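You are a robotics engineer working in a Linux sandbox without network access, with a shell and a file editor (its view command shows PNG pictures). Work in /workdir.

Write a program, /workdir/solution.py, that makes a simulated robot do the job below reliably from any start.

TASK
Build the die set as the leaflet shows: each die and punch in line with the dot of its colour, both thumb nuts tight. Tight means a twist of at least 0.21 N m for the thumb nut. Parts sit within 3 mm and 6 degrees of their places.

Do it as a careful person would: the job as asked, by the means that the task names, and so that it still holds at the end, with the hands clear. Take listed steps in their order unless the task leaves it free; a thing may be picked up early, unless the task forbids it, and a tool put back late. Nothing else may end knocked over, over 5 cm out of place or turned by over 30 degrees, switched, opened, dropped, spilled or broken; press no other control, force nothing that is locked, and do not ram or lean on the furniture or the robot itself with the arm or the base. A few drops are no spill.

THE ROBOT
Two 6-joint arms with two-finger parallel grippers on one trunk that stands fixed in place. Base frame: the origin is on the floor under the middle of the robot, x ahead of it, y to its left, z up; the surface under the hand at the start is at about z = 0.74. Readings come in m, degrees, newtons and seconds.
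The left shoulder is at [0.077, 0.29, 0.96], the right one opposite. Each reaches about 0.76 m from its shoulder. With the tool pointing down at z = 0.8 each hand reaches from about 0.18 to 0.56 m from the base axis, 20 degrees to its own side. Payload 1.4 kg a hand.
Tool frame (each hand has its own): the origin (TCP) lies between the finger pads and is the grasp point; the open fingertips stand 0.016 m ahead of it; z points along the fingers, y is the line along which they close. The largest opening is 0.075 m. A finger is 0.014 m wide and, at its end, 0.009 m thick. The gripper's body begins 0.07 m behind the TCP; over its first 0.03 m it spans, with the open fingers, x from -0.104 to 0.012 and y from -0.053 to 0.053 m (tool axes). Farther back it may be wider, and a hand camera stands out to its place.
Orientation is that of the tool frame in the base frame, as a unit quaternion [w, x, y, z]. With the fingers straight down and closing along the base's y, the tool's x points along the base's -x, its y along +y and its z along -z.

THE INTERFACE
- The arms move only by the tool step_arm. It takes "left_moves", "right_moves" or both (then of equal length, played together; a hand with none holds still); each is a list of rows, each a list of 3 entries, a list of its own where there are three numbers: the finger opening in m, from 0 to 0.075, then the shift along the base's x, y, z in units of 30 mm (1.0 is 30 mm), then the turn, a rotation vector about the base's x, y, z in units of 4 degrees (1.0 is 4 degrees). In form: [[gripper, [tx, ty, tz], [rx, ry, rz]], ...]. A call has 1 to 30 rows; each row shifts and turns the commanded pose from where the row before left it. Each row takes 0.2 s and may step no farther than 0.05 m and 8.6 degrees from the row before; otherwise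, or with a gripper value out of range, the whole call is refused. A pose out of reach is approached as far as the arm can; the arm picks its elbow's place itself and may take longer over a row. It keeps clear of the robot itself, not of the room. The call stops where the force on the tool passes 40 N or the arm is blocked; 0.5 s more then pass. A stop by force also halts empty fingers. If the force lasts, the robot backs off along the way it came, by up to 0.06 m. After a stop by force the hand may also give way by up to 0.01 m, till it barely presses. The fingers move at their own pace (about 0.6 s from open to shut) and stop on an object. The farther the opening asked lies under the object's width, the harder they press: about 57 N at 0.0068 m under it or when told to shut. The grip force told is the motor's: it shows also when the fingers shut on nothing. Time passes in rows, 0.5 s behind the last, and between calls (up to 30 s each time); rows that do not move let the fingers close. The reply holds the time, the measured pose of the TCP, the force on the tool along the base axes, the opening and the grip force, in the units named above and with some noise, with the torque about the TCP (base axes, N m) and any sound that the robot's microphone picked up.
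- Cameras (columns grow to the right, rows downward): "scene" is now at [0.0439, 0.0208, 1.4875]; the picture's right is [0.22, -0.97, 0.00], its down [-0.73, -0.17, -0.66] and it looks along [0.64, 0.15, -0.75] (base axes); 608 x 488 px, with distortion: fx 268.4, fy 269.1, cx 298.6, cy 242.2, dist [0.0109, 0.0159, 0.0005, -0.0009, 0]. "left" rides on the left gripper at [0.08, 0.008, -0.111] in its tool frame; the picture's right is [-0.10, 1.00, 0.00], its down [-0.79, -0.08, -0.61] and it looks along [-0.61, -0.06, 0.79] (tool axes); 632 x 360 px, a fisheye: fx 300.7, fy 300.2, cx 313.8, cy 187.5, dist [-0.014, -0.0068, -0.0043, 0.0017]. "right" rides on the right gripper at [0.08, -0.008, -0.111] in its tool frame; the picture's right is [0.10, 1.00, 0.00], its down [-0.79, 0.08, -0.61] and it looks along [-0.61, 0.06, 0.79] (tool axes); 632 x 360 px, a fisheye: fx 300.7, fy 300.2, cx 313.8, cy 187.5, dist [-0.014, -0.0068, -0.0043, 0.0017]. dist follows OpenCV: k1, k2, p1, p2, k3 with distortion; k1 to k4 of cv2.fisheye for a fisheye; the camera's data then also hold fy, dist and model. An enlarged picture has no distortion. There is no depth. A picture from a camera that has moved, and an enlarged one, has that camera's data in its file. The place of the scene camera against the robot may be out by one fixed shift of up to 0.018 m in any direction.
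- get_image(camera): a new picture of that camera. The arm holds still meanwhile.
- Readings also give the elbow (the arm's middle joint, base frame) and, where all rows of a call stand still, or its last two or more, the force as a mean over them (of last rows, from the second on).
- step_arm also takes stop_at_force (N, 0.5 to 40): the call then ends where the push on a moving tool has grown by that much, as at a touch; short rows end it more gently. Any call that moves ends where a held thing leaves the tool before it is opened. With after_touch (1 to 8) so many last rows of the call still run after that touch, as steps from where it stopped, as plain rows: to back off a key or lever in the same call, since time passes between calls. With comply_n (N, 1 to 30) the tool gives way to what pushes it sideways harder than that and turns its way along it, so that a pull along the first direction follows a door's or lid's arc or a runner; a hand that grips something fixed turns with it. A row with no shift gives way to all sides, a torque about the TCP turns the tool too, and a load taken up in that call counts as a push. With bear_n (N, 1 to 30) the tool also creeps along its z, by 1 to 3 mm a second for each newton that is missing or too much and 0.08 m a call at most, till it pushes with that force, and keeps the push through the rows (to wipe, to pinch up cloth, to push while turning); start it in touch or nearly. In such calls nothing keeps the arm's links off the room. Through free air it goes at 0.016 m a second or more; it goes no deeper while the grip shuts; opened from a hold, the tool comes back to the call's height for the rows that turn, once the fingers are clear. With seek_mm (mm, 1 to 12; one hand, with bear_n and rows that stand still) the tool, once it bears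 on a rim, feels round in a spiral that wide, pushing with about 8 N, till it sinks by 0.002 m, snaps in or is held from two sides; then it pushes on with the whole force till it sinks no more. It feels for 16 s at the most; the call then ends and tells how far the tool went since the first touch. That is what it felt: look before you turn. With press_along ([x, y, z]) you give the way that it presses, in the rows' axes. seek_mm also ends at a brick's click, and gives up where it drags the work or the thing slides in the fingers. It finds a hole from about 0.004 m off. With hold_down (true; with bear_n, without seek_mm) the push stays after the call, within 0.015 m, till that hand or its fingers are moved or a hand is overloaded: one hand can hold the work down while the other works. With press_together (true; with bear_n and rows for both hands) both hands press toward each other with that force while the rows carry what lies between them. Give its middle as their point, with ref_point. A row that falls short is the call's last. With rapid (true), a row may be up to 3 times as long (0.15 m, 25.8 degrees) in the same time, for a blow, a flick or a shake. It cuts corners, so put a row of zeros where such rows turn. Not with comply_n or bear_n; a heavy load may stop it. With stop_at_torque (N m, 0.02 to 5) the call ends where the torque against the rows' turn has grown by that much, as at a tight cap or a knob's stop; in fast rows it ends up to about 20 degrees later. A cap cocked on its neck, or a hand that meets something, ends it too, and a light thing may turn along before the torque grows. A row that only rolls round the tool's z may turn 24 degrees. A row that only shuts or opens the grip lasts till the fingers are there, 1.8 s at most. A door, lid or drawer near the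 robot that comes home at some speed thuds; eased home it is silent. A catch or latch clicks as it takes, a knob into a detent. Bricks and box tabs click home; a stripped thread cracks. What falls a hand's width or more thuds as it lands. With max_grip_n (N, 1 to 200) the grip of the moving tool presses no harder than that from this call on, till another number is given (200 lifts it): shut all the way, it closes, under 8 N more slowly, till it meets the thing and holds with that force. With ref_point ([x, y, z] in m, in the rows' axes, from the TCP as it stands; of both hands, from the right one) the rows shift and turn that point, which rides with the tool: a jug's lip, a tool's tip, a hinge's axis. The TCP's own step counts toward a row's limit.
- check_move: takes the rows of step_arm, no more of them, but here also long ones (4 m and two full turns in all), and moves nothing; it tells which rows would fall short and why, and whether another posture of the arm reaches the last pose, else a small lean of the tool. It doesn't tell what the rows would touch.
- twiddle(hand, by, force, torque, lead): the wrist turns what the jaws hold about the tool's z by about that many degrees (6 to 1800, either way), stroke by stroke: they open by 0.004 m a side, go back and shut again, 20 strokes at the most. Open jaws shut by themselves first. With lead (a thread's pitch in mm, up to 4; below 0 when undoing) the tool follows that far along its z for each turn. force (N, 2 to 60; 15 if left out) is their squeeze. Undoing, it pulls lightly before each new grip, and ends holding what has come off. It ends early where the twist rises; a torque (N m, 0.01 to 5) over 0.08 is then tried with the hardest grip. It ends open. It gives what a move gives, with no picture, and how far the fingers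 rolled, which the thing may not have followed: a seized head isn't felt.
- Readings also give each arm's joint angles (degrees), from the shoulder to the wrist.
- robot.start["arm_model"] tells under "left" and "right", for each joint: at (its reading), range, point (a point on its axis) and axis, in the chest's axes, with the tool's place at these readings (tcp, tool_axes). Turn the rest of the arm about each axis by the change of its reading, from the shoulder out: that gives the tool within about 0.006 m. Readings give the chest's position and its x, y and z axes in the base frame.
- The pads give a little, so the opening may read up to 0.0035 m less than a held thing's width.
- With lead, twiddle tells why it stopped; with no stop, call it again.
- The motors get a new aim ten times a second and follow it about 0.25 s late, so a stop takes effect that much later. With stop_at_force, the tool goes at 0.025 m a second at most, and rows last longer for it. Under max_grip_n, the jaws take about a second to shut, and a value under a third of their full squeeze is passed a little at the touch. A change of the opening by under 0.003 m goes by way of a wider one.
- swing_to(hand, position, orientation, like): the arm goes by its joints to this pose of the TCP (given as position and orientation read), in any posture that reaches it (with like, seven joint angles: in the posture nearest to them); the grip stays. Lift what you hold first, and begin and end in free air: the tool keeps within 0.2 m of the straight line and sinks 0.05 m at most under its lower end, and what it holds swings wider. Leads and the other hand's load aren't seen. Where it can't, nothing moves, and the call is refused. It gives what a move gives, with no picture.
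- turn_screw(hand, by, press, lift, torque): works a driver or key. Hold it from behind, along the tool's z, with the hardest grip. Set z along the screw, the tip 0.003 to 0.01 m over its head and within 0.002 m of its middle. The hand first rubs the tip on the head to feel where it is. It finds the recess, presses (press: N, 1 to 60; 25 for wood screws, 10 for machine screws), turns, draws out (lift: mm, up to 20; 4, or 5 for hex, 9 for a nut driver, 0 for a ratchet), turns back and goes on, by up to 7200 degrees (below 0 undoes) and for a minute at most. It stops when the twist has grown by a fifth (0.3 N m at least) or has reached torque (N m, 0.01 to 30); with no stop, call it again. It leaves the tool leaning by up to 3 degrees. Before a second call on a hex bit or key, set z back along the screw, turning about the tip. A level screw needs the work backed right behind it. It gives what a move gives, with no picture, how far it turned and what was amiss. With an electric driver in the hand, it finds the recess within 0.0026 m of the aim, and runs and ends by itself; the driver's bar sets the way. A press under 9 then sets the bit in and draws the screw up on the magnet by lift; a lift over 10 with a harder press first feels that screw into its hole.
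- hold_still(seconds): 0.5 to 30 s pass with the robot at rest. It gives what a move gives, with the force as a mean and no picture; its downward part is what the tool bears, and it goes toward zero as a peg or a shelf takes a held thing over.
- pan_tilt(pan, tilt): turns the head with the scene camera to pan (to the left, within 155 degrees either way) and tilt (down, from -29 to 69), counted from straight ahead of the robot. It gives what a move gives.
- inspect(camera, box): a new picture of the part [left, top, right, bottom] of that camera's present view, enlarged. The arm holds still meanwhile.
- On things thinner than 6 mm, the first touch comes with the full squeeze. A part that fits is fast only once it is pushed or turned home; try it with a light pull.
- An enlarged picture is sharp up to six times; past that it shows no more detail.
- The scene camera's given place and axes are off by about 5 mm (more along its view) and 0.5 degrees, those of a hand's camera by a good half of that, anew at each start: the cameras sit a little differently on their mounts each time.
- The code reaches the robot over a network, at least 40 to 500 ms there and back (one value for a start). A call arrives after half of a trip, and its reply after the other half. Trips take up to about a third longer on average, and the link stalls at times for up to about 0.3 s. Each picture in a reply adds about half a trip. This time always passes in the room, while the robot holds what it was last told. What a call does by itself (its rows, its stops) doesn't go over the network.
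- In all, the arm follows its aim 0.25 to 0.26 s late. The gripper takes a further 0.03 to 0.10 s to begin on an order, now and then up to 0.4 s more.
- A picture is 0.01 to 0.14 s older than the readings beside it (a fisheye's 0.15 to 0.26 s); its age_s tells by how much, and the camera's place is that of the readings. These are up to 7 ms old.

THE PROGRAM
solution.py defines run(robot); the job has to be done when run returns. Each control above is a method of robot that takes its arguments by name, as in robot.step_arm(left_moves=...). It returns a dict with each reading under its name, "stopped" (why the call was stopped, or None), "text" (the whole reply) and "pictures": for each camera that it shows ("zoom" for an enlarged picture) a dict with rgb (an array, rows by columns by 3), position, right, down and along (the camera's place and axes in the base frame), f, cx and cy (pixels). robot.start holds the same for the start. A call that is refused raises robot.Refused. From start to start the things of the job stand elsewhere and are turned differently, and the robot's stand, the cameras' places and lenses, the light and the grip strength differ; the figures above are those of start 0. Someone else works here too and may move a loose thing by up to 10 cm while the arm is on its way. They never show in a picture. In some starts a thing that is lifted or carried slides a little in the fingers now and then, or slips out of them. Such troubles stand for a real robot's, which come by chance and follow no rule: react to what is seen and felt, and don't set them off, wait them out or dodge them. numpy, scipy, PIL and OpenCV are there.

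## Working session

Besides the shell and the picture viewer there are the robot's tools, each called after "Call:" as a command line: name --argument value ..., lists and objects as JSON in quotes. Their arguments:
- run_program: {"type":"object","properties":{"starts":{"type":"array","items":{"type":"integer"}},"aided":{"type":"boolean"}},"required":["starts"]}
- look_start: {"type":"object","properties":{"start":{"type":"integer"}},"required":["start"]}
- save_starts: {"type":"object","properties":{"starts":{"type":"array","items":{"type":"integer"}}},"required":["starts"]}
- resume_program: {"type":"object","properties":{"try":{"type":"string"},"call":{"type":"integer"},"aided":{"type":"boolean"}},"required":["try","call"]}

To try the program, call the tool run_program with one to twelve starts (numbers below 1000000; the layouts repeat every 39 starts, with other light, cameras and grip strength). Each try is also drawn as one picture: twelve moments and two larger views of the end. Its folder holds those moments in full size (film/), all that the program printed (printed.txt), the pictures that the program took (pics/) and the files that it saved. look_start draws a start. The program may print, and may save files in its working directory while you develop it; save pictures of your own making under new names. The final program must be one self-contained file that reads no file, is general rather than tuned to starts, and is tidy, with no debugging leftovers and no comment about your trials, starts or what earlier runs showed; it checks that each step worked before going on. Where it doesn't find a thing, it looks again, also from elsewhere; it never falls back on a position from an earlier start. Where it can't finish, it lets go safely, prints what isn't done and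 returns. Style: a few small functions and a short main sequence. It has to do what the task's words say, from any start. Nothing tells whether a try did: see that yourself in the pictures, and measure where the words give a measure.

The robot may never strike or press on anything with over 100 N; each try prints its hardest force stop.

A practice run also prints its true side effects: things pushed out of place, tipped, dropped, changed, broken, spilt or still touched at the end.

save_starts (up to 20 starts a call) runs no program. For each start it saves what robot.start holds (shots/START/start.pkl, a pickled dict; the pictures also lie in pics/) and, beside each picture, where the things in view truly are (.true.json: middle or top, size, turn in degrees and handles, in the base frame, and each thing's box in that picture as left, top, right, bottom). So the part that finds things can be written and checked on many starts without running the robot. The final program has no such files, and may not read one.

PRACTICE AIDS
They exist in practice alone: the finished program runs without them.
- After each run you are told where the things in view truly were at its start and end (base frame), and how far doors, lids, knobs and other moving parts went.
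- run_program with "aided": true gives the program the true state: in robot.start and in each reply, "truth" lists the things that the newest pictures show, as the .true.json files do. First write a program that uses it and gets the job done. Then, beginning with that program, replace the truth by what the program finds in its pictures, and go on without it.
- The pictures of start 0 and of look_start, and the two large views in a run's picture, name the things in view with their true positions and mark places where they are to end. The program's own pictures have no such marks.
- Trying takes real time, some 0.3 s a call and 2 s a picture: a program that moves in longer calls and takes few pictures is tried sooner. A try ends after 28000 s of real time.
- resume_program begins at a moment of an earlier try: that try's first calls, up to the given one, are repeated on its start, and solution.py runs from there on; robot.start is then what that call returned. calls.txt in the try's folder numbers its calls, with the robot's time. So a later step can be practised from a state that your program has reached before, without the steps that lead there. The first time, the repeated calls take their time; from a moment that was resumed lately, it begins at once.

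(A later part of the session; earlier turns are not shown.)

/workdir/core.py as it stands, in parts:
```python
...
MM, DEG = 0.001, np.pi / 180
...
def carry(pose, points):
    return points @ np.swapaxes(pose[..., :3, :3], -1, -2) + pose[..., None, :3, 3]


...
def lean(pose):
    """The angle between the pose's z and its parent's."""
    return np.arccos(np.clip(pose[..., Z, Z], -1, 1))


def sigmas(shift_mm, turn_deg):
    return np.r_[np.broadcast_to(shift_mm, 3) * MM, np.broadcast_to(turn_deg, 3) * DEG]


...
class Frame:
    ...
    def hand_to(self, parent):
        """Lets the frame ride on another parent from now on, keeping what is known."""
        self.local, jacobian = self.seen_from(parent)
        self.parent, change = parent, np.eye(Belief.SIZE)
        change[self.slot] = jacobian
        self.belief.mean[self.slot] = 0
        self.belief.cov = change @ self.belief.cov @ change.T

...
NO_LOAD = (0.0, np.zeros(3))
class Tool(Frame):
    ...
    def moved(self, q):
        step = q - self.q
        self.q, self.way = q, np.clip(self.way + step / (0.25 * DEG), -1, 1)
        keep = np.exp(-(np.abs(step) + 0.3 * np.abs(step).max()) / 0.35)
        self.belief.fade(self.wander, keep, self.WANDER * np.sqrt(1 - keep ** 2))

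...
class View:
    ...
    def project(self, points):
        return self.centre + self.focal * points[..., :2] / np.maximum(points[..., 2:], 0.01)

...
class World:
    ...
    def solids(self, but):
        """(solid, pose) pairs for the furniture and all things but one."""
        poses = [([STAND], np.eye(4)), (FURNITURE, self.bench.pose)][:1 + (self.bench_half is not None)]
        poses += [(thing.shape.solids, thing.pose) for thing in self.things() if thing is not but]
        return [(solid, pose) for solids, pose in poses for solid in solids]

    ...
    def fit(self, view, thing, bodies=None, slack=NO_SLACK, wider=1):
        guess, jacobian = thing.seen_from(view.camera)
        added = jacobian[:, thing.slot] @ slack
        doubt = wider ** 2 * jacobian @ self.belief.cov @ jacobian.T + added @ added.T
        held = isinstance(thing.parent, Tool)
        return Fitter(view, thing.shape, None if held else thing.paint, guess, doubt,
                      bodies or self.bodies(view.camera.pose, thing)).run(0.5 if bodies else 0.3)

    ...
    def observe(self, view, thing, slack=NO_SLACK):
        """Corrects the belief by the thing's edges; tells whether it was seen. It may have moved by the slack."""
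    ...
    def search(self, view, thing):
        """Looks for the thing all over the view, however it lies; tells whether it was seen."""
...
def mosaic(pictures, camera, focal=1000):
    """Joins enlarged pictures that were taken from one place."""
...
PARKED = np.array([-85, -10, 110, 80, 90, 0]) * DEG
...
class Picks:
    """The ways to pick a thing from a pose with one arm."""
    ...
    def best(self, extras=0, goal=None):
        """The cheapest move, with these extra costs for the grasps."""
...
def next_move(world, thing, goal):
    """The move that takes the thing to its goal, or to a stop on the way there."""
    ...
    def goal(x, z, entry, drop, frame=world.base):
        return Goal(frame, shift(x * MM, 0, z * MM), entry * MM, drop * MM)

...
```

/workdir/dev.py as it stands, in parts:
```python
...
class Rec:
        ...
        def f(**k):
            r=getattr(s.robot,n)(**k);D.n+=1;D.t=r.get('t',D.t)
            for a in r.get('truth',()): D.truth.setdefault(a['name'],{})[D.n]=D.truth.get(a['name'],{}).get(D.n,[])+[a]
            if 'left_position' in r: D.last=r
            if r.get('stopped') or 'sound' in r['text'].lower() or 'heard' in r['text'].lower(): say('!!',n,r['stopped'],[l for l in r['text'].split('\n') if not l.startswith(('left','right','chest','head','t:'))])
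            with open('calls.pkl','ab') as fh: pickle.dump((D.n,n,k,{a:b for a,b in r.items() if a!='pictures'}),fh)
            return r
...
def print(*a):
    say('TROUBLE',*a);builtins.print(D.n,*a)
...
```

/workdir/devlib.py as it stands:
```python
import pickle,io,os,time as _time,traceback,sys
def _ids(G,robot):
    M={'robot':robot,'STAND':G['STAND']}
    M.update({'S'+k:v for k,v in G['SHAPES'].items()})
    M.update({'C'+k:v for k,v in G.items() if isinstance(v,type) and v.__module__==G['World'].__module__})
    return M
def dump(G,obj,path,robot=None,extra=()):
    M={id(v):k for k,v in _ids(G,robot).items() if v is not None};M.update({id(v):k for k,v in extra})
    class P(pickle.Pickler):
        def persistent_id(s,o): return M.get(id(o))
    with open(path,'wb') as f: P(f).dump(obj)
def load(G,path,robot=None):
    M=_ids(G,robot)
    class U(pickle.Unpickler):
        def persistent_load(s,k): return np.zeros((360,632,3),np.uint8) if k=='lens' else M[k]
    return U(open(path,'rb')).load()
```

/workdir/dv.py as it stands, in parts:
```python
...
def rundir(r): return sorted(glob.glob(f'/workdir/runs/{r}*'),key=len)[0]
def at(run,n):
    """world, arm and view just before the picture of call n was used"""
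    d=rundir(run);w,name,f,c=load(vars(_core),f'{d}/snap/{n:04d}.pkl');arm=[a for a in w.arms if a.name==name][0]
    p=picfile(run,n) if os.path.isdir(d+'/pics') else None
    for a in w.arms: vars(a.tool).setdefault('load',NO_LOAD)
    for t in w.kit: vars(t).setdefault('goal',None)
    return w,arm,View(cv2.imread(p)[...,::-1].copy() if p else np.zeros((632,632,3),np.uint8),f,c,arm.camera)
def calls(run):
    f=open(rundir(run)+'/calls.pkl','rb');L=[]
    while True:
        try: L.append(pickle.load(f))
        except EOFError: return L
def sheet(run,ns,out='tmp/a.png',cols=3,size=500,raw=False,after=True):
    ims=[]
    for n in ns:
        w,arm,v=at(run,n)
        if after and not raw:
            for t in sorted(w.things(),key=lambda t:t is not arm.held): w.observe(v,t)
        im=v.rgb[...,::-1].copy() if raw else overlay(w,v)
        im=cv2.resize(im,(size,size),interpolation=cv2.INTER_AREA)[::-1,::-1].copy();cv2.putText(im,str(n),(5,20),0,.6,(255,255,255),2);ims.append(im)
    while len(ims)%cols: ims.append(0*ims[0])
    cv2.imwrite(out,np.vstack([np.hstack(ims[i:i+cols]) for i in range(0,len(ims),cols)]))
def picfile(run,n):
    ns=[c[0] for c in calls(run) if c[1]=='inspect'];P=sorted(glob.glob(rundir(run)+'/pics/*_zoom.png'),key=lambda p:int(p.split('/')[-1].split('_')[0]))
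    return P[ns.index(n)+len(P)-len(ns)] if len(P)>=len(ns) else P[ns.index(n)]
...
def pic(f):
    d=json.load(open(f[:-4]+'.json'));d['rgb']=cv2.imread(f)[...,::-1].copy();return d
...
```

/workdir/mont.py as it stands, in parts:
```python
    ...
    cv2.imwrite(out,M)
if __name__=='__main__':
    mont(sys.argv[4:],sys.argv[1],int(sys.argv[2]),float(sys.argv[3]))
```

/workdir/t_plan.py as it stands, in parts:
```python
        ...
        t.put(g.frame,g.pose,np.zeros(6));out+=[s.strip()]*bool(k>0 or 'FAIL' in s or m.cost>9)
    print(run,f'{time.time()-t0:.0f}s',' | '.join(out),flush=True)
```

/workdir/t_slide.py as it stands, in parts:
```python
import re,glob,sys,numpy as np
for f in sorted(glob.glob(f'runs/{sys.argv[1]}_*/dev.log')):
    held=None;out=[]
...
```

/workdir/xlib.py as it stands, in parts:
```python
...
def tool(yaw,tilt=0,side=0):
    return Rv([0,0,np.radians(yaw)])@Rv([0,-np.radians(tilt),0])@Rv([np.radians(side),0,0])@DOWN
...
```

Call:
run_program --starts '[1,2,3,6,8,9,10,15]' --aided true

```text
start 1: the program ran to its end; ended at 253 s after 155 calls; force stops 0; side effects: none; picture: runs/035_start1/film.png
truly, at the start (base frame, m): die set base middle [0.311, 0.404, 0.804], turned 89.0 degrees; green die middle [0.477, -0.002, 0.752], turned 93.0 degrees; green punch middle [0.395, -0.048, 0.777], turned -81.0 degrees; red die middle [0.345, -0.016, 0.798], turned -81.0 degrees; red punch middle [0.408, -0.127, 0.777], turned -81.0 degrees; yellow die middle [0.365, -0.134, 0.798], turned -81.0 degrees; yellow punch middle [0.389, -0.009, 0.777], turned -81.0 degrees; blue die middle [0.271, -0.063, 0.752], turned 88.0 degrees; blue punch middle [0.402, -0.087, 0.777], turned -81.0 degrees; black stripper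 plate middle [0.343, 0.644, 0.756], turned -90.0 degrees; silver punch plate middle [0.419, 0.644, 0.757], turned -90.0 degrees; orange top plate middle [0.267, 0.643, 0.758], turned -90.0 degrees; bronze spacer middle [0.337, 0.242, 0.748], turned 49.0 degrees; purple spring middle [0.249, 0.02, 0.756], turned -134.0 degrees; bronze spacer middle [0.247, 0.084, 0.748], turned -90.0 degrees; purple spring middle [0.286, 0.211, 0.756], turned 178.0 degrees
truly, at the end (base frame, m): die set base middle [0.311, 0.404, 0.804], turned 89.0 degrees; green die middle [0.477, -0.002, 0.752], turned 93.0 degrees; green punch middle [0.395, -0.048, 0.777], turned -81.0 degrees; red die middle [0.345, -0.016, 0.798], turned -81.0 degrees; red punch middle [0.408, -0.127, 0.777], turned -81.0 degrees; yellow die middle [0.365, -0.134, 0.798], turned -81.0 degrees; yellow punch middle [0.388, -0.009, 0.777], turned -81.0 degrees; blue die middle [0.271, -0.063, 0.752], turned 88.0 degrees; blue punch middle [0.402, -0.087, 0.777], turned -81.0 degrees; black stripper plate middle [0.311, 0.403, 0.768], turned -91.0 degrees; silver punch plate middle [0.419, 0.644, 0.757], turned -90.0 degrees; orange top plate middle [0.267, 0.643, 0.758], turned -90.0 degrees; bronze spacer middle [0.337, 0.242, 0.748], turned 49.0 degrees; purple spring middle [0.309, 0.341, 0.788], turned -26.0 degrees; bronze spacer middle [0.247, 0.084, 0.748], turned -90.0 degrees; purple spring middle [0.312, 0.467, 0.788], turned -32.0 degrees
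44 DROP black stripper plate [314. 400. 867.]
46 test drop
55 OK black stripper plate
67 DROP purple spring [311. 463. 887.]
68 test drop
77 OK purple spring
87 DROP yellow punch [388. -11. 773.]
88 test drop
97 OK yellow punch
110 DROP purple spring [285.  58. 795.]
111 test drop
152 OK purple spring
cpu 68

start 2: the program ran to its end; ended at 647 s after 322 calls; force stops 0; side effects: none; picture: runs/035_start2/film.png
truly, at the start (base frame, m): die set base middle [0.396, 0.217, 0.804], turned 40.0 degrees; green die middle [0.616, -0.209, 0.752], turned 59.0 degrees; green punch middle [0.482, -0.239, 0.777], turned -70.0 degrees; red die middle [0.427, -0.216, 0.798], turned -70.0 degrees; red punch middle [0.509, -0.314, 0.777], turned -70.0 degrees; yellow die middle [0.468, -0.329, 0.798], turned -70.0 degrees; yellow punch middle [0.468, -0.201, 0.777], turned -70.0 degrees; blue die middle [0.346, -0.264, 0.752], turned 94.0 degrees; blue punch middle [0.495, -0.276, 0.777], turned -70.0 degrees; black stripper plate middle [0.443, 0.458, 0.756], turned -96.0 degrees; silver punch plate middle [0.518, 0.45, 0.757], turned -96.0 degrees; orange top plate middle [0.367, 0.466, 0.758], turned -96.0 degrees; bronze spacer middle [0.413, 0.031, 0.748], turned 6.0 degrees; purple spring middle [0.348, -0.208, 0.756], turned -141.0 degrees; bronze spacer middle [0.362, 0.032, 0.748], turned 32.0 degrees; purple spring middle [0.407, -0.125, 0.756], turned 123.0 degrees
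truly, at the end (base frame, m): die set base middle [0.396, 0.217, 0.804], turned 40.0 degrees; green die middle [0.616, -0.209, 0.752], turned 59.0 degrees; green punch middle [0.482, -0.239, 0.777], turned -70.0 degrees; red die middle [0.427, -0.216, 0.798], turned -70.0 degrees; red punch middle [0.476, -0.236, 0.812], turned -129.0 degrees; yellow die middle [0.468, -0.329, 0.798], turned -70.0 degrees; yellow punch middle [0.468, -0.201, 0.777], turned -70.0 degrees; blue die middle [0.425, 0.241, 0.764], turned -105.0 degrees; blue punch middle [0.495, -0.276, 0.777], turned -70.0 degrees; black stripper plate middle [0.443, 0.458, 0.756], turned -96.0 degrees; silver punch plate middle [0.518, 0.45, 0.757], turned -96.0 degrees; orange top plate middle [0.367, 0.466, 0.758], turned -96.0 degrees; bronze spacer middle [0.413, 0.031, 0.748], turned 6.0 degrees; purple spring middle [0.348, -0.208, 0.756], turned -141.0 degrees; bronze spacer middle [0.444, 0.257, 0.772], turned 90.0 degrees; purple spring middle [0.407, -0.125, 0.756], turned 123.0 degrees
41 DROP blue die [ 348. -263.  802.]
42 test drop
103 OK blue die
118 DROP bronze spacer [383.  94. 803.]
119 test drop
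162 OK bronze spacer
179 DROP red punch [ 498. -229.  835.]
180 test drop
194 the red punch cannot be reached
200 the red punch cannot be reached
210 the red punch cannot be reached
234 the red punch cannot be reached
239 the red punch cannot be reached
249 the red punch cannot be reached
255 the red punch cannot be reached
278 the red punch cannot be reached
288 the red punch cannot be reached
288 FAILED red punch the red punch is not in its place
309 DROP black nut [346. 178. 870.]
311 test drop
321 OK black nut
cpu 232

start 3: the program ran to its end; ended at 291 s after 184 calls; force stops 0; side effects: none; picture: runs/035_start3/film.png
truly, at the start (base frame, m): die set base middle [0.319, 0.273, 0.804], turned -65.0 degrees; green die middle [0.279, -0.067, 0.752], turned 142.0 degrees; green punch middle [0.39, -0.103, 0.777], turned -100.0 degrees; red die middle [0.353, -0.056, 0.798], turned -100.0 degrees; red punch middle [0.376, -0.182, 0.777], turned -100.0 degrees; yellow die middle [0.333, -0.174, 0.798], turned -100.0 degrees; yellow punch middle [0.396, -0.064, 0.777], turned -100.0 degrees; blue die middle [0.262, -0.213, 0.752], turned -152.0 degrees; blue punch middle [0.383, -0.142, 0.777], turned -100.0 degrees; black stripper plate middle [0.367, 0.618, 0.756], turned -96.0 degrees; silver punch plate middle [0.442, 0.611, 0.757], turned -96.0 degrees; orange top plate middle [0.258, 0.529, 0.752], turned 119.0 degrees; bronze spacer middle [0.275, -0.015, 0.748], turned 86.0 degrees; purple spring middle [0.284, 0.057, 0.756], turned -159.0 degrees; bronze spacer middle [0.258, -0.112, 0.748], turned 165.0 degrees; purple spring middle [0.344, 0.082, 0.756], turned 30.0 degrees
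truly, at the end (base frame, m): die set base middle [0.319, 0.273, 0.804], turned -65.0 degrees; green die middle [0.279, -0.067, 0.752], turned 142.0 degrees; green punch middle [0.39, -0.103, 0.777], turned -102.0 degrees; red die middle [0.353, -0.056, 0.798], turned -100.0 degrees; red punch middle [0.376, -0.182, 0.777], turned -100.0 degrees; yellow die middle [0.333, -0.174, 0.798], turned -100.0 degrees; yellow punch middle [0.396, -0.064, 0.777], turned -100.0 degrees; blue die middle [0.262, -0.213, 0.752], turned -152.0 degrees; blue punch middle [0.383, -0.142, 0.777], turned -100.0 degrees; black stripper plate middle [0.319, 0.273, 0.768], turned 115.0 degrees; silver punch plate middle [0.442, 0.611, 0.757], turned -96.0 degrees; orange top plate middle [0.258, 0.529, 0.752], turned 119.0 degrees; bronze spacer middle [0.275, -0.015, 0.748], turned 86.0 degrees; purple spring middle [0.293, 0.331, 0.788], turned -24.0 degrees; bronze spacer middle [0.258, -0.112, 0.748], turned 165.0 degrees; purple spring middle [0.346, 0.216, 0.788], turned 66.0 degrees
42 DROP black stripper plate [374. 613. 845.]
43 test drop
82 OK black stripper plate
95 DROP purple spring [350. 151. 854.]
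96 test drop
133 OK purple spring
147 DROP green punch [ 383. -101.  823.]
148 test drop
157 OK green punch
172 DROP purple spring [285. 330. 958.]
173 test drop
182 OK purple spring
cpu 79

start 6: the program ran to its end; ended at 755 s after 350 calls; force stops 0; side effects: none; picture: runs/035_start6/film.png
truly, at the start (base frame, m): die set base middle [0.294, 0.325, 0.804], turned 69.0 degrees; green die middle [0.573, -0.208, 0.752], turned 95.0 degrees; green punch middle [0.414, -0.085, 0.777], turned -97.0 degrees; red die middle [0.375, -0.039, 0.798], turned -97.0 degrees; red punch middle [0.404, -0.164, 0.777], turned -97.0 degrees; yellow die middle [0.361, -0.159, 0.798], turned -97.0 degrees; yellow punch middle [0.419, -0.045, 0.777], turned -97.0 degrees; blue die middle [0.23, 0.198, 0.752], turned 106.0 degrees; blue punch middle [0.409, -0.124, 0.777], turned -97.0 degrees; black stripper plate middle [0.349, 0.55, 0.756], turned -79.0 degrees; silver punch plate middle [0.423, 0.565, 0.757], turned -79.0 degrees; orange top plate middle [0.274, 0.535, 0.758], turned -79.0 degrees; bronze spacer middle [0.268, -0.141, 0.748], turned 108.0 degrees; purple spring middle [0.217, -0.198, 0.756], turned 124.0 degrees; bronze spacer middle [0.278, -0.078, 0.748], turned 26.0 degrees; purple spring middle [0.494, -0.058, 0.756], turned 26.0 degrees
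truly, at the end (base frame, m): die set base middle [0.294, 0.325, 0.804], turned 69.0 degrees; green die middle [0.573, -0.208, 0.752], turned 95.0 degrees; green punch middle [0.414, -0.085, 0.777], turned -97.0 degrees; red die middle [0.305, 0.217, 0.75], turned 136.0 degrees; red punch middle [0.404, -0.164, 0.777], turned -97.0 degrees; yellow die middle [0.361, -0.159, 0.798], turned -97.0 degrees; yellow punch middle [0.419, -0.045, 0.777], turned -97.0 degrees; blue die middle [0.23, 0.198, 0.752], turned 106.0 degrees; blue punch middle [0.409, -0.124, 0.777], turned -97.0 degrees; black stripper plate middle [0.349, 0.55, 0.756], turned -79.0 degrees; silver punch plate middle [0.423, 0.565, 0.757], turned -79.0 degrees; orange top plate middle [0.274, 0.535, 0.758], turned -79.0 degrees; bronze spacer middle [0.316, 0.384, 0.772], turned -68.0 degrees; purple spring middle [0.217, -0.198, 0.756], turned 124.0 degrees; bronze spacer middle [0.278, -0.078, 0.748], turned 26.0 degrees; purple spring middle [0.494, -0.058, 0.756], turned 26.0 degrees
41 DROP red die [384. 208. 819.]
42 test drop
51 the red die cannot be reached
59 the red die cannot be reached
83 the red die cannot be reached
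89 the red die cannot be reached
97 the red die cannot be reached
104 the red die cannot be reached
128 the red die cannot be reached
136 the red die cannot be reached
136 FAILED red die the red die is not in its place
157 DROP bronze spacer [384.  -5. 843.]
158 test drop
199 OK bronze spacer
202 the yellow punch is not where it was
209 OK yellow punch
221 DROP black nut [ 463. -122.  854.]
222 test drop
233 the black nut cannot be reached
242 the black nut cannot be reached
272 the black nut is not where it was
288 the black nut is not where it was
298 the black nut cannot be reached
307 the black nut cannot be reached
333 the black nut cannot be reached
344 the black nut is not where it was
344 FAILED black nut the black nut is not in its place
cpu 304

start 8: the program ran to its end; ended at 1248 s after 451 calls; force stops 0; side effects: none; picture: runs/035_start8/film.png
truly, at the start (base frame, m): die set base middle [0.289, 0.235, 0.804], turned 52.0 degrees; green die middle [0.281, 0.062, 0.752], turned -51.0 degrees; green punch middle [0.432, -0.174, 0.777], turned -87.0 degrees; red die middle [0.386, -0.137, 0.798], turned -87.0 degrees; red punch middle [0.436, -0.254, 0.777], turned -87.0 degrees; yellow die middle [0.392, -0.256, 0.798], turned -87.0 degrees; yellow punch middle [0.429, -0.134, 0.777], turned -87.0 degrees; blue die middle [0.528, -0.094, 0.752], turned -15.0 degrees; blue punch middle [0.434, -0.214, 0.777], turned -87.0 degrees; black stripper plate middle [0.403, 0.497, 0.756], turned -102.0 degrees; silver punch plate middle [0.477, 0.481, 0.757], turned -102.0 degrees; orange top plate middle [0.341, 0.535, 0.758], turned -96.0 degrees; bronze spacer middle [0.321, 0.019, 0.748], turned 73.0 degrees; purple spring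 middle [0.289, 0.111, 0.756], turned -111.0 degrees; bronze spacer middle [0.317, -0.324, 0.748], turned 73.0 degrees; purple spring middle [0.366, -0.045, 0.756], turned -98.0 degrees
truly, at the end (base frame, m): die set base middle [0.292, 0.244, 0.804], turned 55.0 degrees; green die middle [0.281, 0.062, 0.752], turned -51.0 degrees; green punch middle [0.432, -0.174, 0.777], turned -87.0 degrees; red die middle [0.386, -0.137, 0.798], turned -87.0 degrees; red punch middle [0.435, -0.254, 0.777], turned -69.0 degrees; yellow die middle [0.299, 0.255, 0.764], turned -2.0 degrees; yellow punch middle [0.429, -0.134, 0.777], turned -87.0 degrees; blue die middle [0.529, -0.093, 0.752], turned -15.0 degrees; blue punch middle [0.434, -0.214, 0.777], turned -87.0 degrees; black stripper plate middle [0.403, 0.497, 0.756], turned -102.0 degrees; silver punch plate middle [0.477, 0.481, 0.757], turned -102.0 degrees; orange top plate middle [0.341, 0.535, 0.758], turned -96.0 degrees; bronze spacer middle [0.328, 0.296, 0.772], turned 152.0 degrees; purple spring middle [0.289, 0.111, 0.756], turned -111.0 degrees; bronze spacer middle [0.317, -0.324, 0.748], turned 73.0 degrees; purple spring middle [0.366, -0.045, 0.756], turned -98.0 degrees
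40 DROP yellow die [ 380. -206.  845.]
41 test drop
94 OK yellow die
121 DROP bronze spacer [334. 283. 842.]
126 the left arm is held up
136 OK bronze spacer
148 DROP red punch [ 435. -256.  823.]
149 test drop
158 the red punch cannot be reached
164 the red punch cannot be reached
188 the red punch cannot be reached
212 the red punch cannot be reached
218 the red punch cannot be reached
242 the red punch cannot be reached
249 the red punch cannot be reached
273 the red punch cannot be reached
297 the red punch cannot be reached
297 FAILED red punch the red punch is not in its place
314 DROP black nut [446. -95. 823.]
315 test drop
342 the black nut is nowhere to be seen
366 the black nut is nowhere to be seen
391 the black nut cannot be reached
399 the black nut cannot be reached
407 the black nut cannot be reached
415 the black nut cannot be reached
440 the black nut cannot be reached
448 the black nut cannot be reached
448 FAILED black nut the black nut is not in its place
cpu 512

start 9: the program ran to its end; ended at 889 s after 510 calls; force stops 0; side effects: none; picture: runs/035_start9/film.png
truly, at the start (base frame, m): die set base middle [0.388, 0.068, 0.804], turned -84.0 degrees; green die middle [0.311, -0.382, 0.752], turned 158.0 degrees; green punch middle [0.475, -0.188, 0.777], turned -91.0 degrees; red die middle [0.432, -0.147, 0.798], turned -91.0 degrees; red punch middle [0.474, -0.268, 0.777], turned -91.0 degrees; yellow die middle [0.43, -0.267, 0.798], turned -91.0 degrees; yellow punch middle [0.476, -0.148, 0.777], turned -91.0 degrees; blue die middle [0.352, -0.241, 0.752], turned -159.0 degrees; blue punch middle [0.474, -0.228, 0.777], turned -91.0 degrees; black stripper plate middle [0.468, 0.456, 0.756], turned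 -102.0 degrees; silver punch plate middle [0.542, 0.44, 0.757], turned -102.0 degrees; orange top plate middle [0.317, 0.265, 0.746], turned -107.0 degrees; bronze spacer middle [0.296, 0.116, 0.748], turned 34.0 degrees; purple spring middle [0.634, -0.305, 0.756], turned 144.0 degrees; bronze spacer middle [0.374, -0.078, 0.748], turned 132.0 degrees; purple spring middle [0.309, -0.245, 0.756], turned 19.0 degrees
truly, at the end (base frame, m): die set base middle [0.388, 0.068, 0.804], turned -84.0 degrees; green die middle [0.311, -0.382, 0.752], turned 158.0 degrees; green punch middle [0.475, -0.188, 0.777], turned -91.0 degrees; red die middle [0.432, -0.147, 0.798], turned -91.0 degrees; red punch middle [0.474, -0.268, 0.777], turned -91.0 degrees; yellow die middle [0.43, -0.267, 0.798], turned -91.0 degrees; yellow punch middle [0.476, -0.148, 0.777], turned -91.0 degrees; blue die middle [0.352, -0.241, 0.752], turned -159.0 degrees; blue punch middle [0.474, -0.229, 0.777], turned -91.0 degrees; black stripper plate middle [0.388, 0.068, 0.768], turned 96.0 degrees; silver punch plate middle [0.542, 0.441, 0.757], turned -102.0 degrees; orange top plate middle [0.317, 0.265, 0.746], turned -107.0 degrees; bronze spacer middle [0.296, 0.116, 0.748], turned 34.0 degrees; purple spring middle [0.41, -0.111, 0.751], turned 113.0 degrees; bronze spacer middle [0.374, -0.078, 0.748], turned 132.0 degrees; purple spring middle [0.395, 0.005, 0.788], turned 120.0 degrees
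40 DROP black stripper plate [405. 197. 926.]
41 test drop
50 the black stripper plate cannot be reached
58 the black stripper plate cannot be reached
82 the black stripper plate cannot be reached
88 the black stripper plate cannot be reached
238 the black stripper plate does not go in
301 OK black stripper plate
317 DROP purple spring [ 380. -138.  871.]
318 test drop
361 OK purple spring
372 DROP blue punch [ 468. -226.  798.]
373 test drop
382 OK blue punch
398 DROP purple spring [518. -71. 920.]
399 test drop
408 the purple spring cannot be reached
419 the purple spring cannot be reached
444 the purple spring cannot be reached
450 the purple spring cannot be reached
461 the purple spring cannot be reached
468 the purple spring cannot be reached
492 the purple spring cannot be reached
505 the purple spring cannot be reached
505 FAILED purple spring the purple spring is not in its place
cpu 254

start 10: the program ran to its end; ended at 672 s after 341 calls; force stops 0; side effects: none; picture: runs/035_start10/film.png
truly, at the start (base frame, m): die set base middle [0.345, 0.091, 0.804], turned 146.0 degrees; green die middle [0.355, -0.11, 0.752], turned 52.0 degrees; green punch middle [0.466, -0.16, 0.777], turned -89.0 degrees; red die middle [0.422, -0.121, 0.798], turned -89.0 degrees; red punch middle [0.467, -0.24, 0.777], turned -89.0 degrees; yellow die middle [0.424, -0.241, 0.798], turned -89.0 degrees; yellow punch middle [0.466, -0.12, 0.777], turned -89.0 degrees; blue die middle [0.334, -0.163, 0.752], turned -30.0 degrees; blue punch middle [0.467, -0.2, 0.777], turned -89.0 degrees; black stripper plate middle [0.47, 0.498, 0.756], turned -69.0 degrees; silver punch plate middle [0.541, 0.526, 0.757], turned -69.0 degrees; orange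 top plate middle [0.354, 0.282, 0.746], turned -179.0 degrees; bronze spacer middle [0.289, -0.117, 0.748], turned 46.0 degrees; purple spring middle [0.336, -0.277, 0.756], turned 79.0 degrees; bronze spacer middle [0.538, -0.127, 0.748], turned 174.0 degrees; purple spring middle [0.429, -0.031, 0.756], turned 86.0 degrees
truly, at the end (base frame, m): die set base middle [0.345, 0.091, 0.804], turned 146.0 degrees; green die middle [0.323, -0.153, 0.75], turned -158.0 degrees; green punch middle [0.466, -0.16, 0.777], turned -89.0 degrees; red die middle [0.422, -0.121, 0.798], turned -89.0 degrees; red punch middle [0.467, -0.24, 0.777], turned -89.0 degrees; yellow die middle [0.424, -0.241, 0.798], turned -89.0 degrees; yellow punch middle [0.466, -0.12, 0.777], turned -89.0 degrees; blue die middle [0.314, 0.112, 0.764], turned 53.0 degrees; blue punch middle [0.337, -0.179, 0.746], turned 137.0 degrees; black stripper plate middle [0.47, 0.498, 0.756], turned -69.0 degrees; silver punch plate middle [0.541, 0.526, 0.757], turned -69.0 degrees; orange top plate middle [0.354, 0.282, 0.746], turned -179.0 degrees; bronze spacer middle [0.293, 0.126, 0.772], turned 164.0 degrees; purple spring middle [0.336, -0.277, 0.756], turned 79.0 degrees; bronze spacer middle [0.538, -0.127, 0.748], turned 174.0 degrees; purple spring middle [0.429, -0.031, 0.756], turned 86.0 degrees
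43 DROP blue die [355. -53. 820.]
44 test drop
54 the blue die cannot be reached
134 OK blue die
150 DROP bronze spacer [307. -73. 798.]
151 test drop
188 OK bronze spacer
202 DROP blue punch [ 429. -131.  833.]
203 test drop
219 the blue punch cannot be reached
225 the blue punch cannot be reached
232 the blue punch cannot be reached
255 the blue punch cannot be reached
260 the blue punch cannot be reached
267 the blue punch cannot be reached
273 the blue punch cannot be reached
296 the blue punch cannot be reached
308 the blue punch cannot be reached
308 FAILED blue punch the blue punch is not in its place
329 DROP black nut [395.  60. 873.]
331 test drop
340 OK black nut
cpu 260

start 15: the program ran to its end; ended at 1342 s after 671 calls; force stops 0; side effects: none; picture: runs/035_start15/film.png
truly, at the start (base frame, m): die set base middle [0.343, 0.152, 0.804], turned -92.0 degrees; green die middle [0.499, -0.306, 0.752], turned -73.0 degrees; green punch middle [0.426, -0.165, 0.777], turned -87.0 degrees; red die middle [0.38, -0.128, 0.798], turned -87.0 degrees; red punch middle [0.431, -0.245, 0.777], turned -87.0 degrees; yellow die middle [0.387, -0.248, 0.798], turned -87.0 degrees; yellow punch middle [0.424, -0.126, 0.777], turned -87.0 degrees; blue die middle [0.263, 0.104, 0.752], turned 131.0 degrees; blue punch middle [0.428, -0.205, 0.777], turned -87.0 degrees; black stripper plate middle [0.353, 0.461, 0.756], turned -83.0 degrees; silver punch plate middle [0.429, 0.471, 0.757], turned -83.0 degrees; orange top plate middle [0.278, 0.452, 0.758], turned -83.0 degrees; bronze spacer middle [0.252, 0.187, 0.748], turned 78.0 degrees; purple spring middle [0.24, 0.021, 0.756], turned -73.0 degrees; bronze spacer middle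 [0.311, -0.15, 0.748], turned 38.0 degrees; purple spring middle [0.499, -0.113, 0.756], turned -14.0 degrees
truly, at the end (base frame, m): die set base middle [0.343, 0.151, 0.804], turned -92.0 degrees; green die middle [0.499, -0.306, 0.752], turned -73.0 degrees; green punch middle [0.426, -0.165, 0.777], turned -87.0 degrees; red die middle [0.38, -0.128, 0.798], turned -87.0 degrees; red punch middle [0.431, -0.245, 0.777], turned -87.0 degrees; yellow die middle [0.387, -0.248, 0.798], turned -87.0 degrees; yellow punch middle [0.423, -0.126, 0.777], turned -100.0 degrees; blue die middle [0.263, 0.104, 0.752], turned 131.0 degrees; blue punch middle [0.428, -0.205, 0.777], turned -87.0 degrees; black stripper plate middle [0.358, 0.28, 0.744], turned 157.0 degrees; silver punch plate middle [0.429, 0.471, 0.757], turned -83.0 degrees; orange top plate middle [0.278, 0.452, 0.758], turned -83.0 degrees; bronze spacer middle [0.252, 0.187, 0.748], turned 78.0 degrees; purple spring middle [0.417, -0.024, 0.751], turned 165.0 degrees; bronze spacer middle [0.311, -0.15, 0.748], turned 38.0 degrees; purple spring middle [0.341, 0.089, 0.78], turned 107.0 degrees
40 DROP black stripper plate [365. 255. 897.]
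41 test drop
50 the black stripper plate cannot be reached
58 the black stripper plate cannot be reached
82 the black stripper plate cannot be reached
88 the black stripper plate cannot be reached
96 the black stripper plate cannot be reached
103 the black stripper plate cannot be reached
127 the black stripper plate cannot be reached
135 the black stripper plate cannot be reached
135 FAILED black stripper plate the black stripper plate is not in its place
155 DROP purple spring [346. -62. 833.]
156 test drop
167 there is no clear way for the left arm
392 FAILED purple spring the purple spring is not in its place
407 DROP yellow punch [ 416. -126.  832.]
408 test drop
417 OK yellow punch
429 DROP purple spring [384.  85. 939.]
430 test drop
457 the purple spring is nowhere to be seen
482 the purple spring is nowhere to be seen
524 the purple spring is nowhere to be seen
549 the purple spring is nowhere to be seen
574 the purple spring is nowhere to be seen
599 the purple spring is nowhere to be seen
641 the purple spring is nowhere to be seen
666 the purple spring is nowhere to be seen
666 FAILED purple spring the purple spring is not in its place
cpu 300
```

```bash
cd /workdir; cat > t_drop.py <<'E'
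from dv import *
import re
np.set_printoptions(precision=0)
CASES=[('2',194,'red punch'),('6',51,'red die'),('6',233,'black nut'),('8',158,'red punch'),('8',391,'black nut'),('9',50,'black stripper plate'),('9',408,'purple spring'),('10',54,'blue die'),('10',219,'blue punch'),('15',50,'black stripper plate'),('15',457,'purple spring')]
if __name__=='__main__':
  ims=[]
  for s,n,name in CASES:
    run='035_start'+s;L=[l for l in open(rundir(run)+'/dev.log') if l[:4].strip().isdigit() and n-6<=int(l[:4])<=n and 'search '+name in l]
    C=calls(run);T=[a for c in C if n-30<=c[0]<=n for a in c[3].get('truth') or [] if a['name']==name.replace('black nut','thumb nut')][-2:]
    print(s,n,re.sub(' +',' ',L[-1][12:-1]) if L else None,'TRUE',[(a['centre'],a['tilt']) for a in T][-2 if name[-3:] in('nut','ing') else -1:])
E
python t_drop.py
```

```text
2 194 search red punch True [ 506.4 -243. 805.4] L93 None TRUE [([0.476, -0.236, 0.812], 103)]
6 51 search red die True [298. 210.1 748.9] L90 None TRUE [([0.305, 0.217, 0.75], 90)]
6 233 search black nut True [385.3 379.3 754.6] L88 None TRUE []
8 158 search red punch True [ 480.3 -245.4 747.4] L92 None TRUE [([0.43, -0.254, 0.816], 15)]
8 391 search black nut True [404.9 291.1 755.1] L90 None TRUE []
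9 50 search black stripper plate True [ 498.9 -221.7 740. ] L0 None TRUE [([0.394, 0.207, 0.75], 5)]
9 408 search purple spring True [ 389.6 -116.8 749.9] L93 None TRUE [([0.41, -0.111, 0.751], 90), ([0.395, 0.005, 0.788], 0)]
10 54 search blue die True [329.6 -96.4 749.1] L81 None TRUE [([0.337, -0.112, 0.749], 77)]
10 219 search blue punch True [ 316.2 -199. 746.7] L91 None TRUE [([0.337, -0.179, 0.746], 86)]
15 50 search black stripper plate True [349.6 278.5 740. ] L0 None TRUE [([0.358, 0.28, 0.744], 0)]
15 457 search purple spring False [383.8 84.8 939.8] L10 None TRUE [([0.417, -0.024, 0.751], 90), ([0.341, 0.089, 0.78], 0)]
```

```bash
cd /workdir && cat >> dv.py <<'E'
def survey_at(run,n):
    """the scene mosaic's pictures taken last before call n"""
    ns=[c[0] for c in calls(run) if c[1]=='inspect' and c[2]['camera']=='scene' and c[0]<=n][-4:]
    return [pic(picfile(run,k)) for k in ns]
def last_snap(run,n):
    S=sorted(int(f[-8:-4]) for f in glob.glob(rundir(run)+'/snap/[0-9]*.pkl'));return at(run,max(s for s in S if s<=n))
def restock(run,n,name=None):
    """the world as it was for the scene survey before call n, arms parked, hands empty"""
    w,arm,v=last_snap(run,[c[0] for c in calls(run) if c[1]=='inspect' and c[2]['camera']=='scene' and c[0]<=n][-4])
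    for a in w.arms:
        if a.held: a.held.hand_to(None);a.held.found,a.held,a.tool.load=False,None,NO_LOAD
        a.tool.moved(PARKED)
    return w,mosaic(survey_at(run,n),w.head)
E
cat > t_tmp.py <<'E'
from t_drop import *
P={('2',194):(.476,-.236,.81),('6',51):(.305,.217,.75),('6',233):(.46,-.12,.75),('8',158):(.43,-.254,.81),('8',391):(.446,-.095,.75),('9',50):(.394,.207,.75),('9',408):(.41,-.111,.75),('10',54):(.337,-.112,.75),('10',219):(.337,-.179,.75),('15',50):(.358,.28,.744),('15',457):(.417,-.024,.751)}
ims=[]
for (s,n),p in P.items():
    w,v=restock('035_start'+s,n);u=v.project(carry(inv(v.camera.pose),np.array([p])))[0]
    k=520 if s+str(n) in('6233','8391') else 260
    im=cv2.resize(cv2.getRectSubPix(np.ascontiguousarray(v.rgb[...,::-1]),(k,k),tuple(map(float,u))),(360,360),interpolation=cv2.INTER_CUBIC);cv2.putText(im,f'{s}:{n}',(5,20),0,.6,(255,255,255),2);ims.append(im)
ims.append(0*im);cv2.imwrite('tmp/a.png',np.vstack([np.hstack(ims[i:i+4]) for i in (0,4,8)]))
E
python t_tmp.py
```

```text
(no output)
```

View /workdir/tmp/a.png

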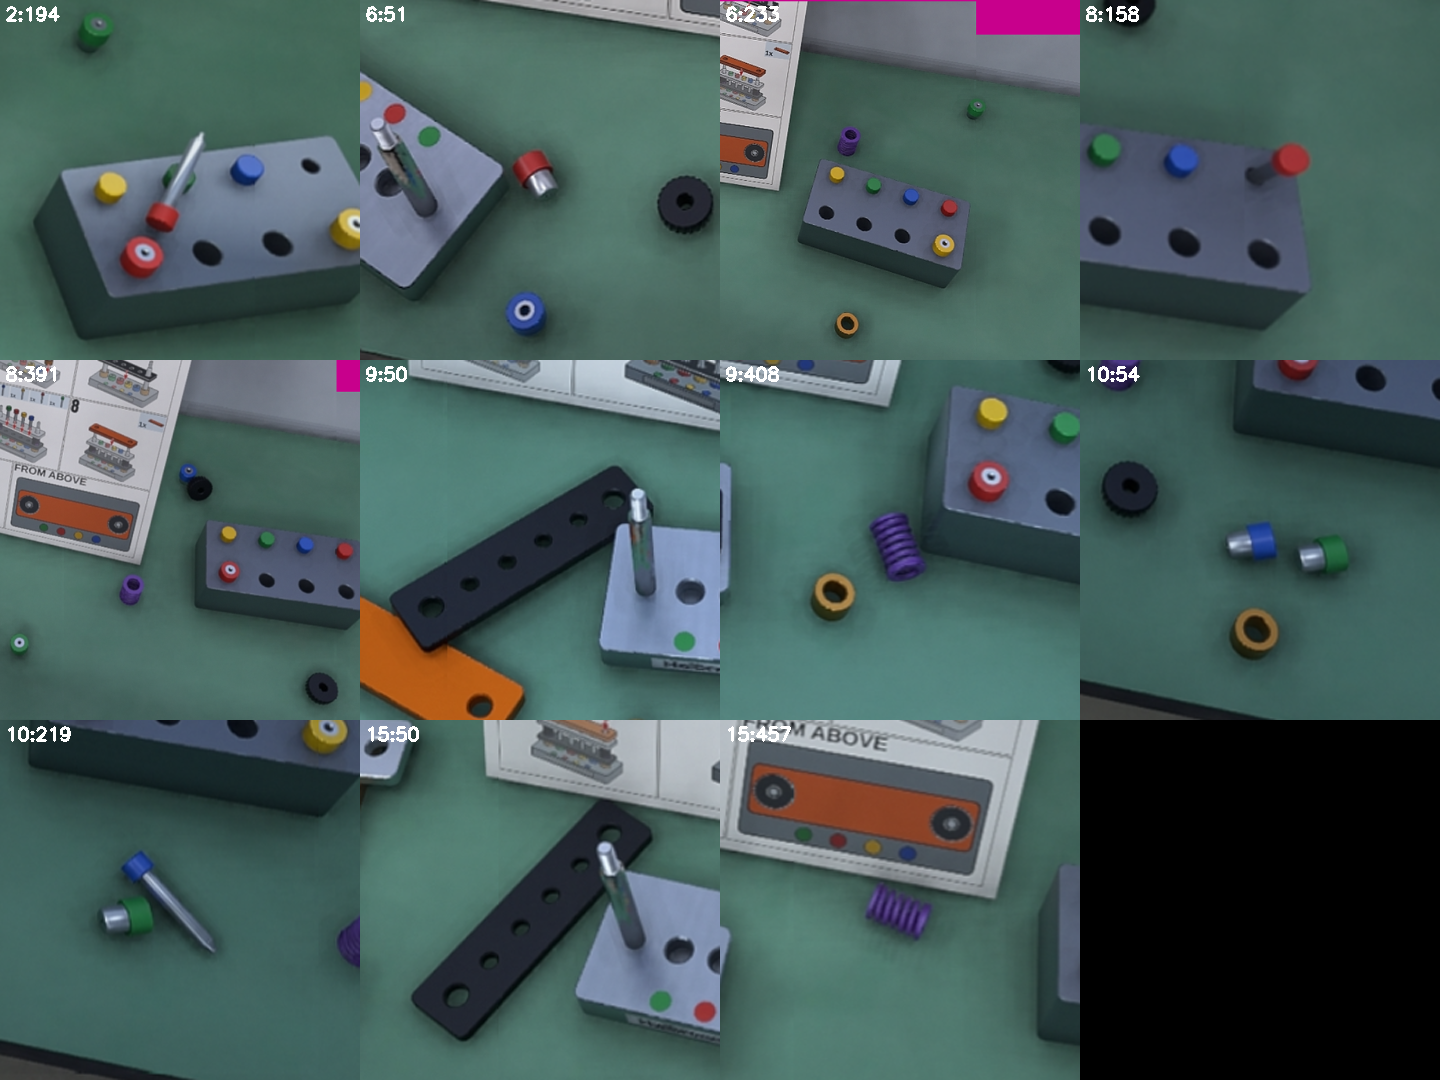

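```bash
cd /workdir && cat > t_case.py <<'E'
from t_drop import *
TRUE={('2',194):(.476,-.236,.812),('6',51):(.305,.217,.75),('6',233):None,('8',158):(.43,-.254,.816),('8',391):(.517,-.105,.75),('9',50):(.394,.207,.75),('9',408):(.41,-.111,.751),('10',54):(.337,-.112,.749),('10',219):(.337,-.179,.746),('15',50):(.358,.28,.744),('15',457):(.417,-.024,.751)}
def case(s,n,name):
    w,v=restock('035_start'+s,n);t=[t for t in w.kit if str(t)==name and t.goal and not t.fitted][0]
    t.mishaps=1
    for o in w.kit:
        if not o.fitted and not(o is t and w.search(v,o)): o.found and w.observe(v,o,np.diag(sigmas([4,4,0],[0,0,3]))) or w.search(v,o)
    return w,v,t
def rep(m): h=m.grasp;return f'{m.cost:.1f} {m.arm.name} tilt {np.degrees(np.arcsin(-h[2,0])):.0f} roll {np.degrees(np.arcsin(h[2,1])):.0f} -> {m.goal.frame} L{lean(m.goal.pose)/DEG:.0f}'
if __name__=='__main__':
  ims=[]
  for s,n,name in CASES[int(sys.argv[1])::int(sys.argv[2])]:
    w,v,t=case(s,n,name);c=carry(t.pose,np.array([[0,0,t.shape.height/2]]))[0];T=TRUE[s,n]
    out=f'{s}:{n} {name} found {t.found} score {w.fit(v,t).score:.2f} err {(c-T)*1000 if T else c*1000} L{lean(t.pose)/DEG:.0f}'
    if t.found:
        S=w.solids(t);t0=time.time();out+=' picks '+str([[round(float(Picks(a,t,t.pose,S,e).best().cost),1) for a in w.arms] for e in range(2)])
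        try: out+=' '+rep(next_move(w,t,t.goal))
        except Trouble: out+=' NO PLAN'
        out+=f' {time.time()-t0:.0f}s'
    print(out,flush=True)
E
(python t_case.py 0 2 > tmp/o0.txt 2>&1 & python t_case.py 1 2 > tmp/o1.txt 2>&1; wait); cat tmp/o0.txt tmp/o1.txt | cut -c1-200
```

```text
2:194 red punch found False score 0.00 err [ 34. -77.  33.] L0
6:233 black nut found False score -0.00 err [ 352. -313.  778.] L0
8:391 black nut found False score 0.13 err [-72.  11.  81.] L2
9:408 purple spring found True score 0.57 err [-6.  0. -2.] L93 picks [[inf, inf], [inf, inf]] NO PLAN 0s
10:219 blue punch found False score -0.00 err [129. -17.  96.] L0
15:457 purple spring found False score -0.00 err [-184.   42.   34.] L0
6:51 red die found True score 0.69 err [ 1.  2. -1.] L90 picks [[inf, inf], [inf, inf]] NO PLAN 0s
8:158 red punch found True score 0.58 err [ 53. -22. -70.] L93 picks [[inf, inf], [inf, inf]] NO PLAN 0s
9:50 black stripper plate found True score 0.80 err [ 105. -429.   -6.] L0 picks [[inf, inf], [inf, inf]] NO PLAN 5s
10:54 blue die found True score 0.67 err [-4.  4.  2.] L81 picks [[inf, inf], [inf, inf]] NO PLAN 0s
15:50 black stripper plate found True score 0.75 err [-9. -1.  0.] L0 picks [[inf, inf], [inf, inf]] NO PLAN 3s
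```

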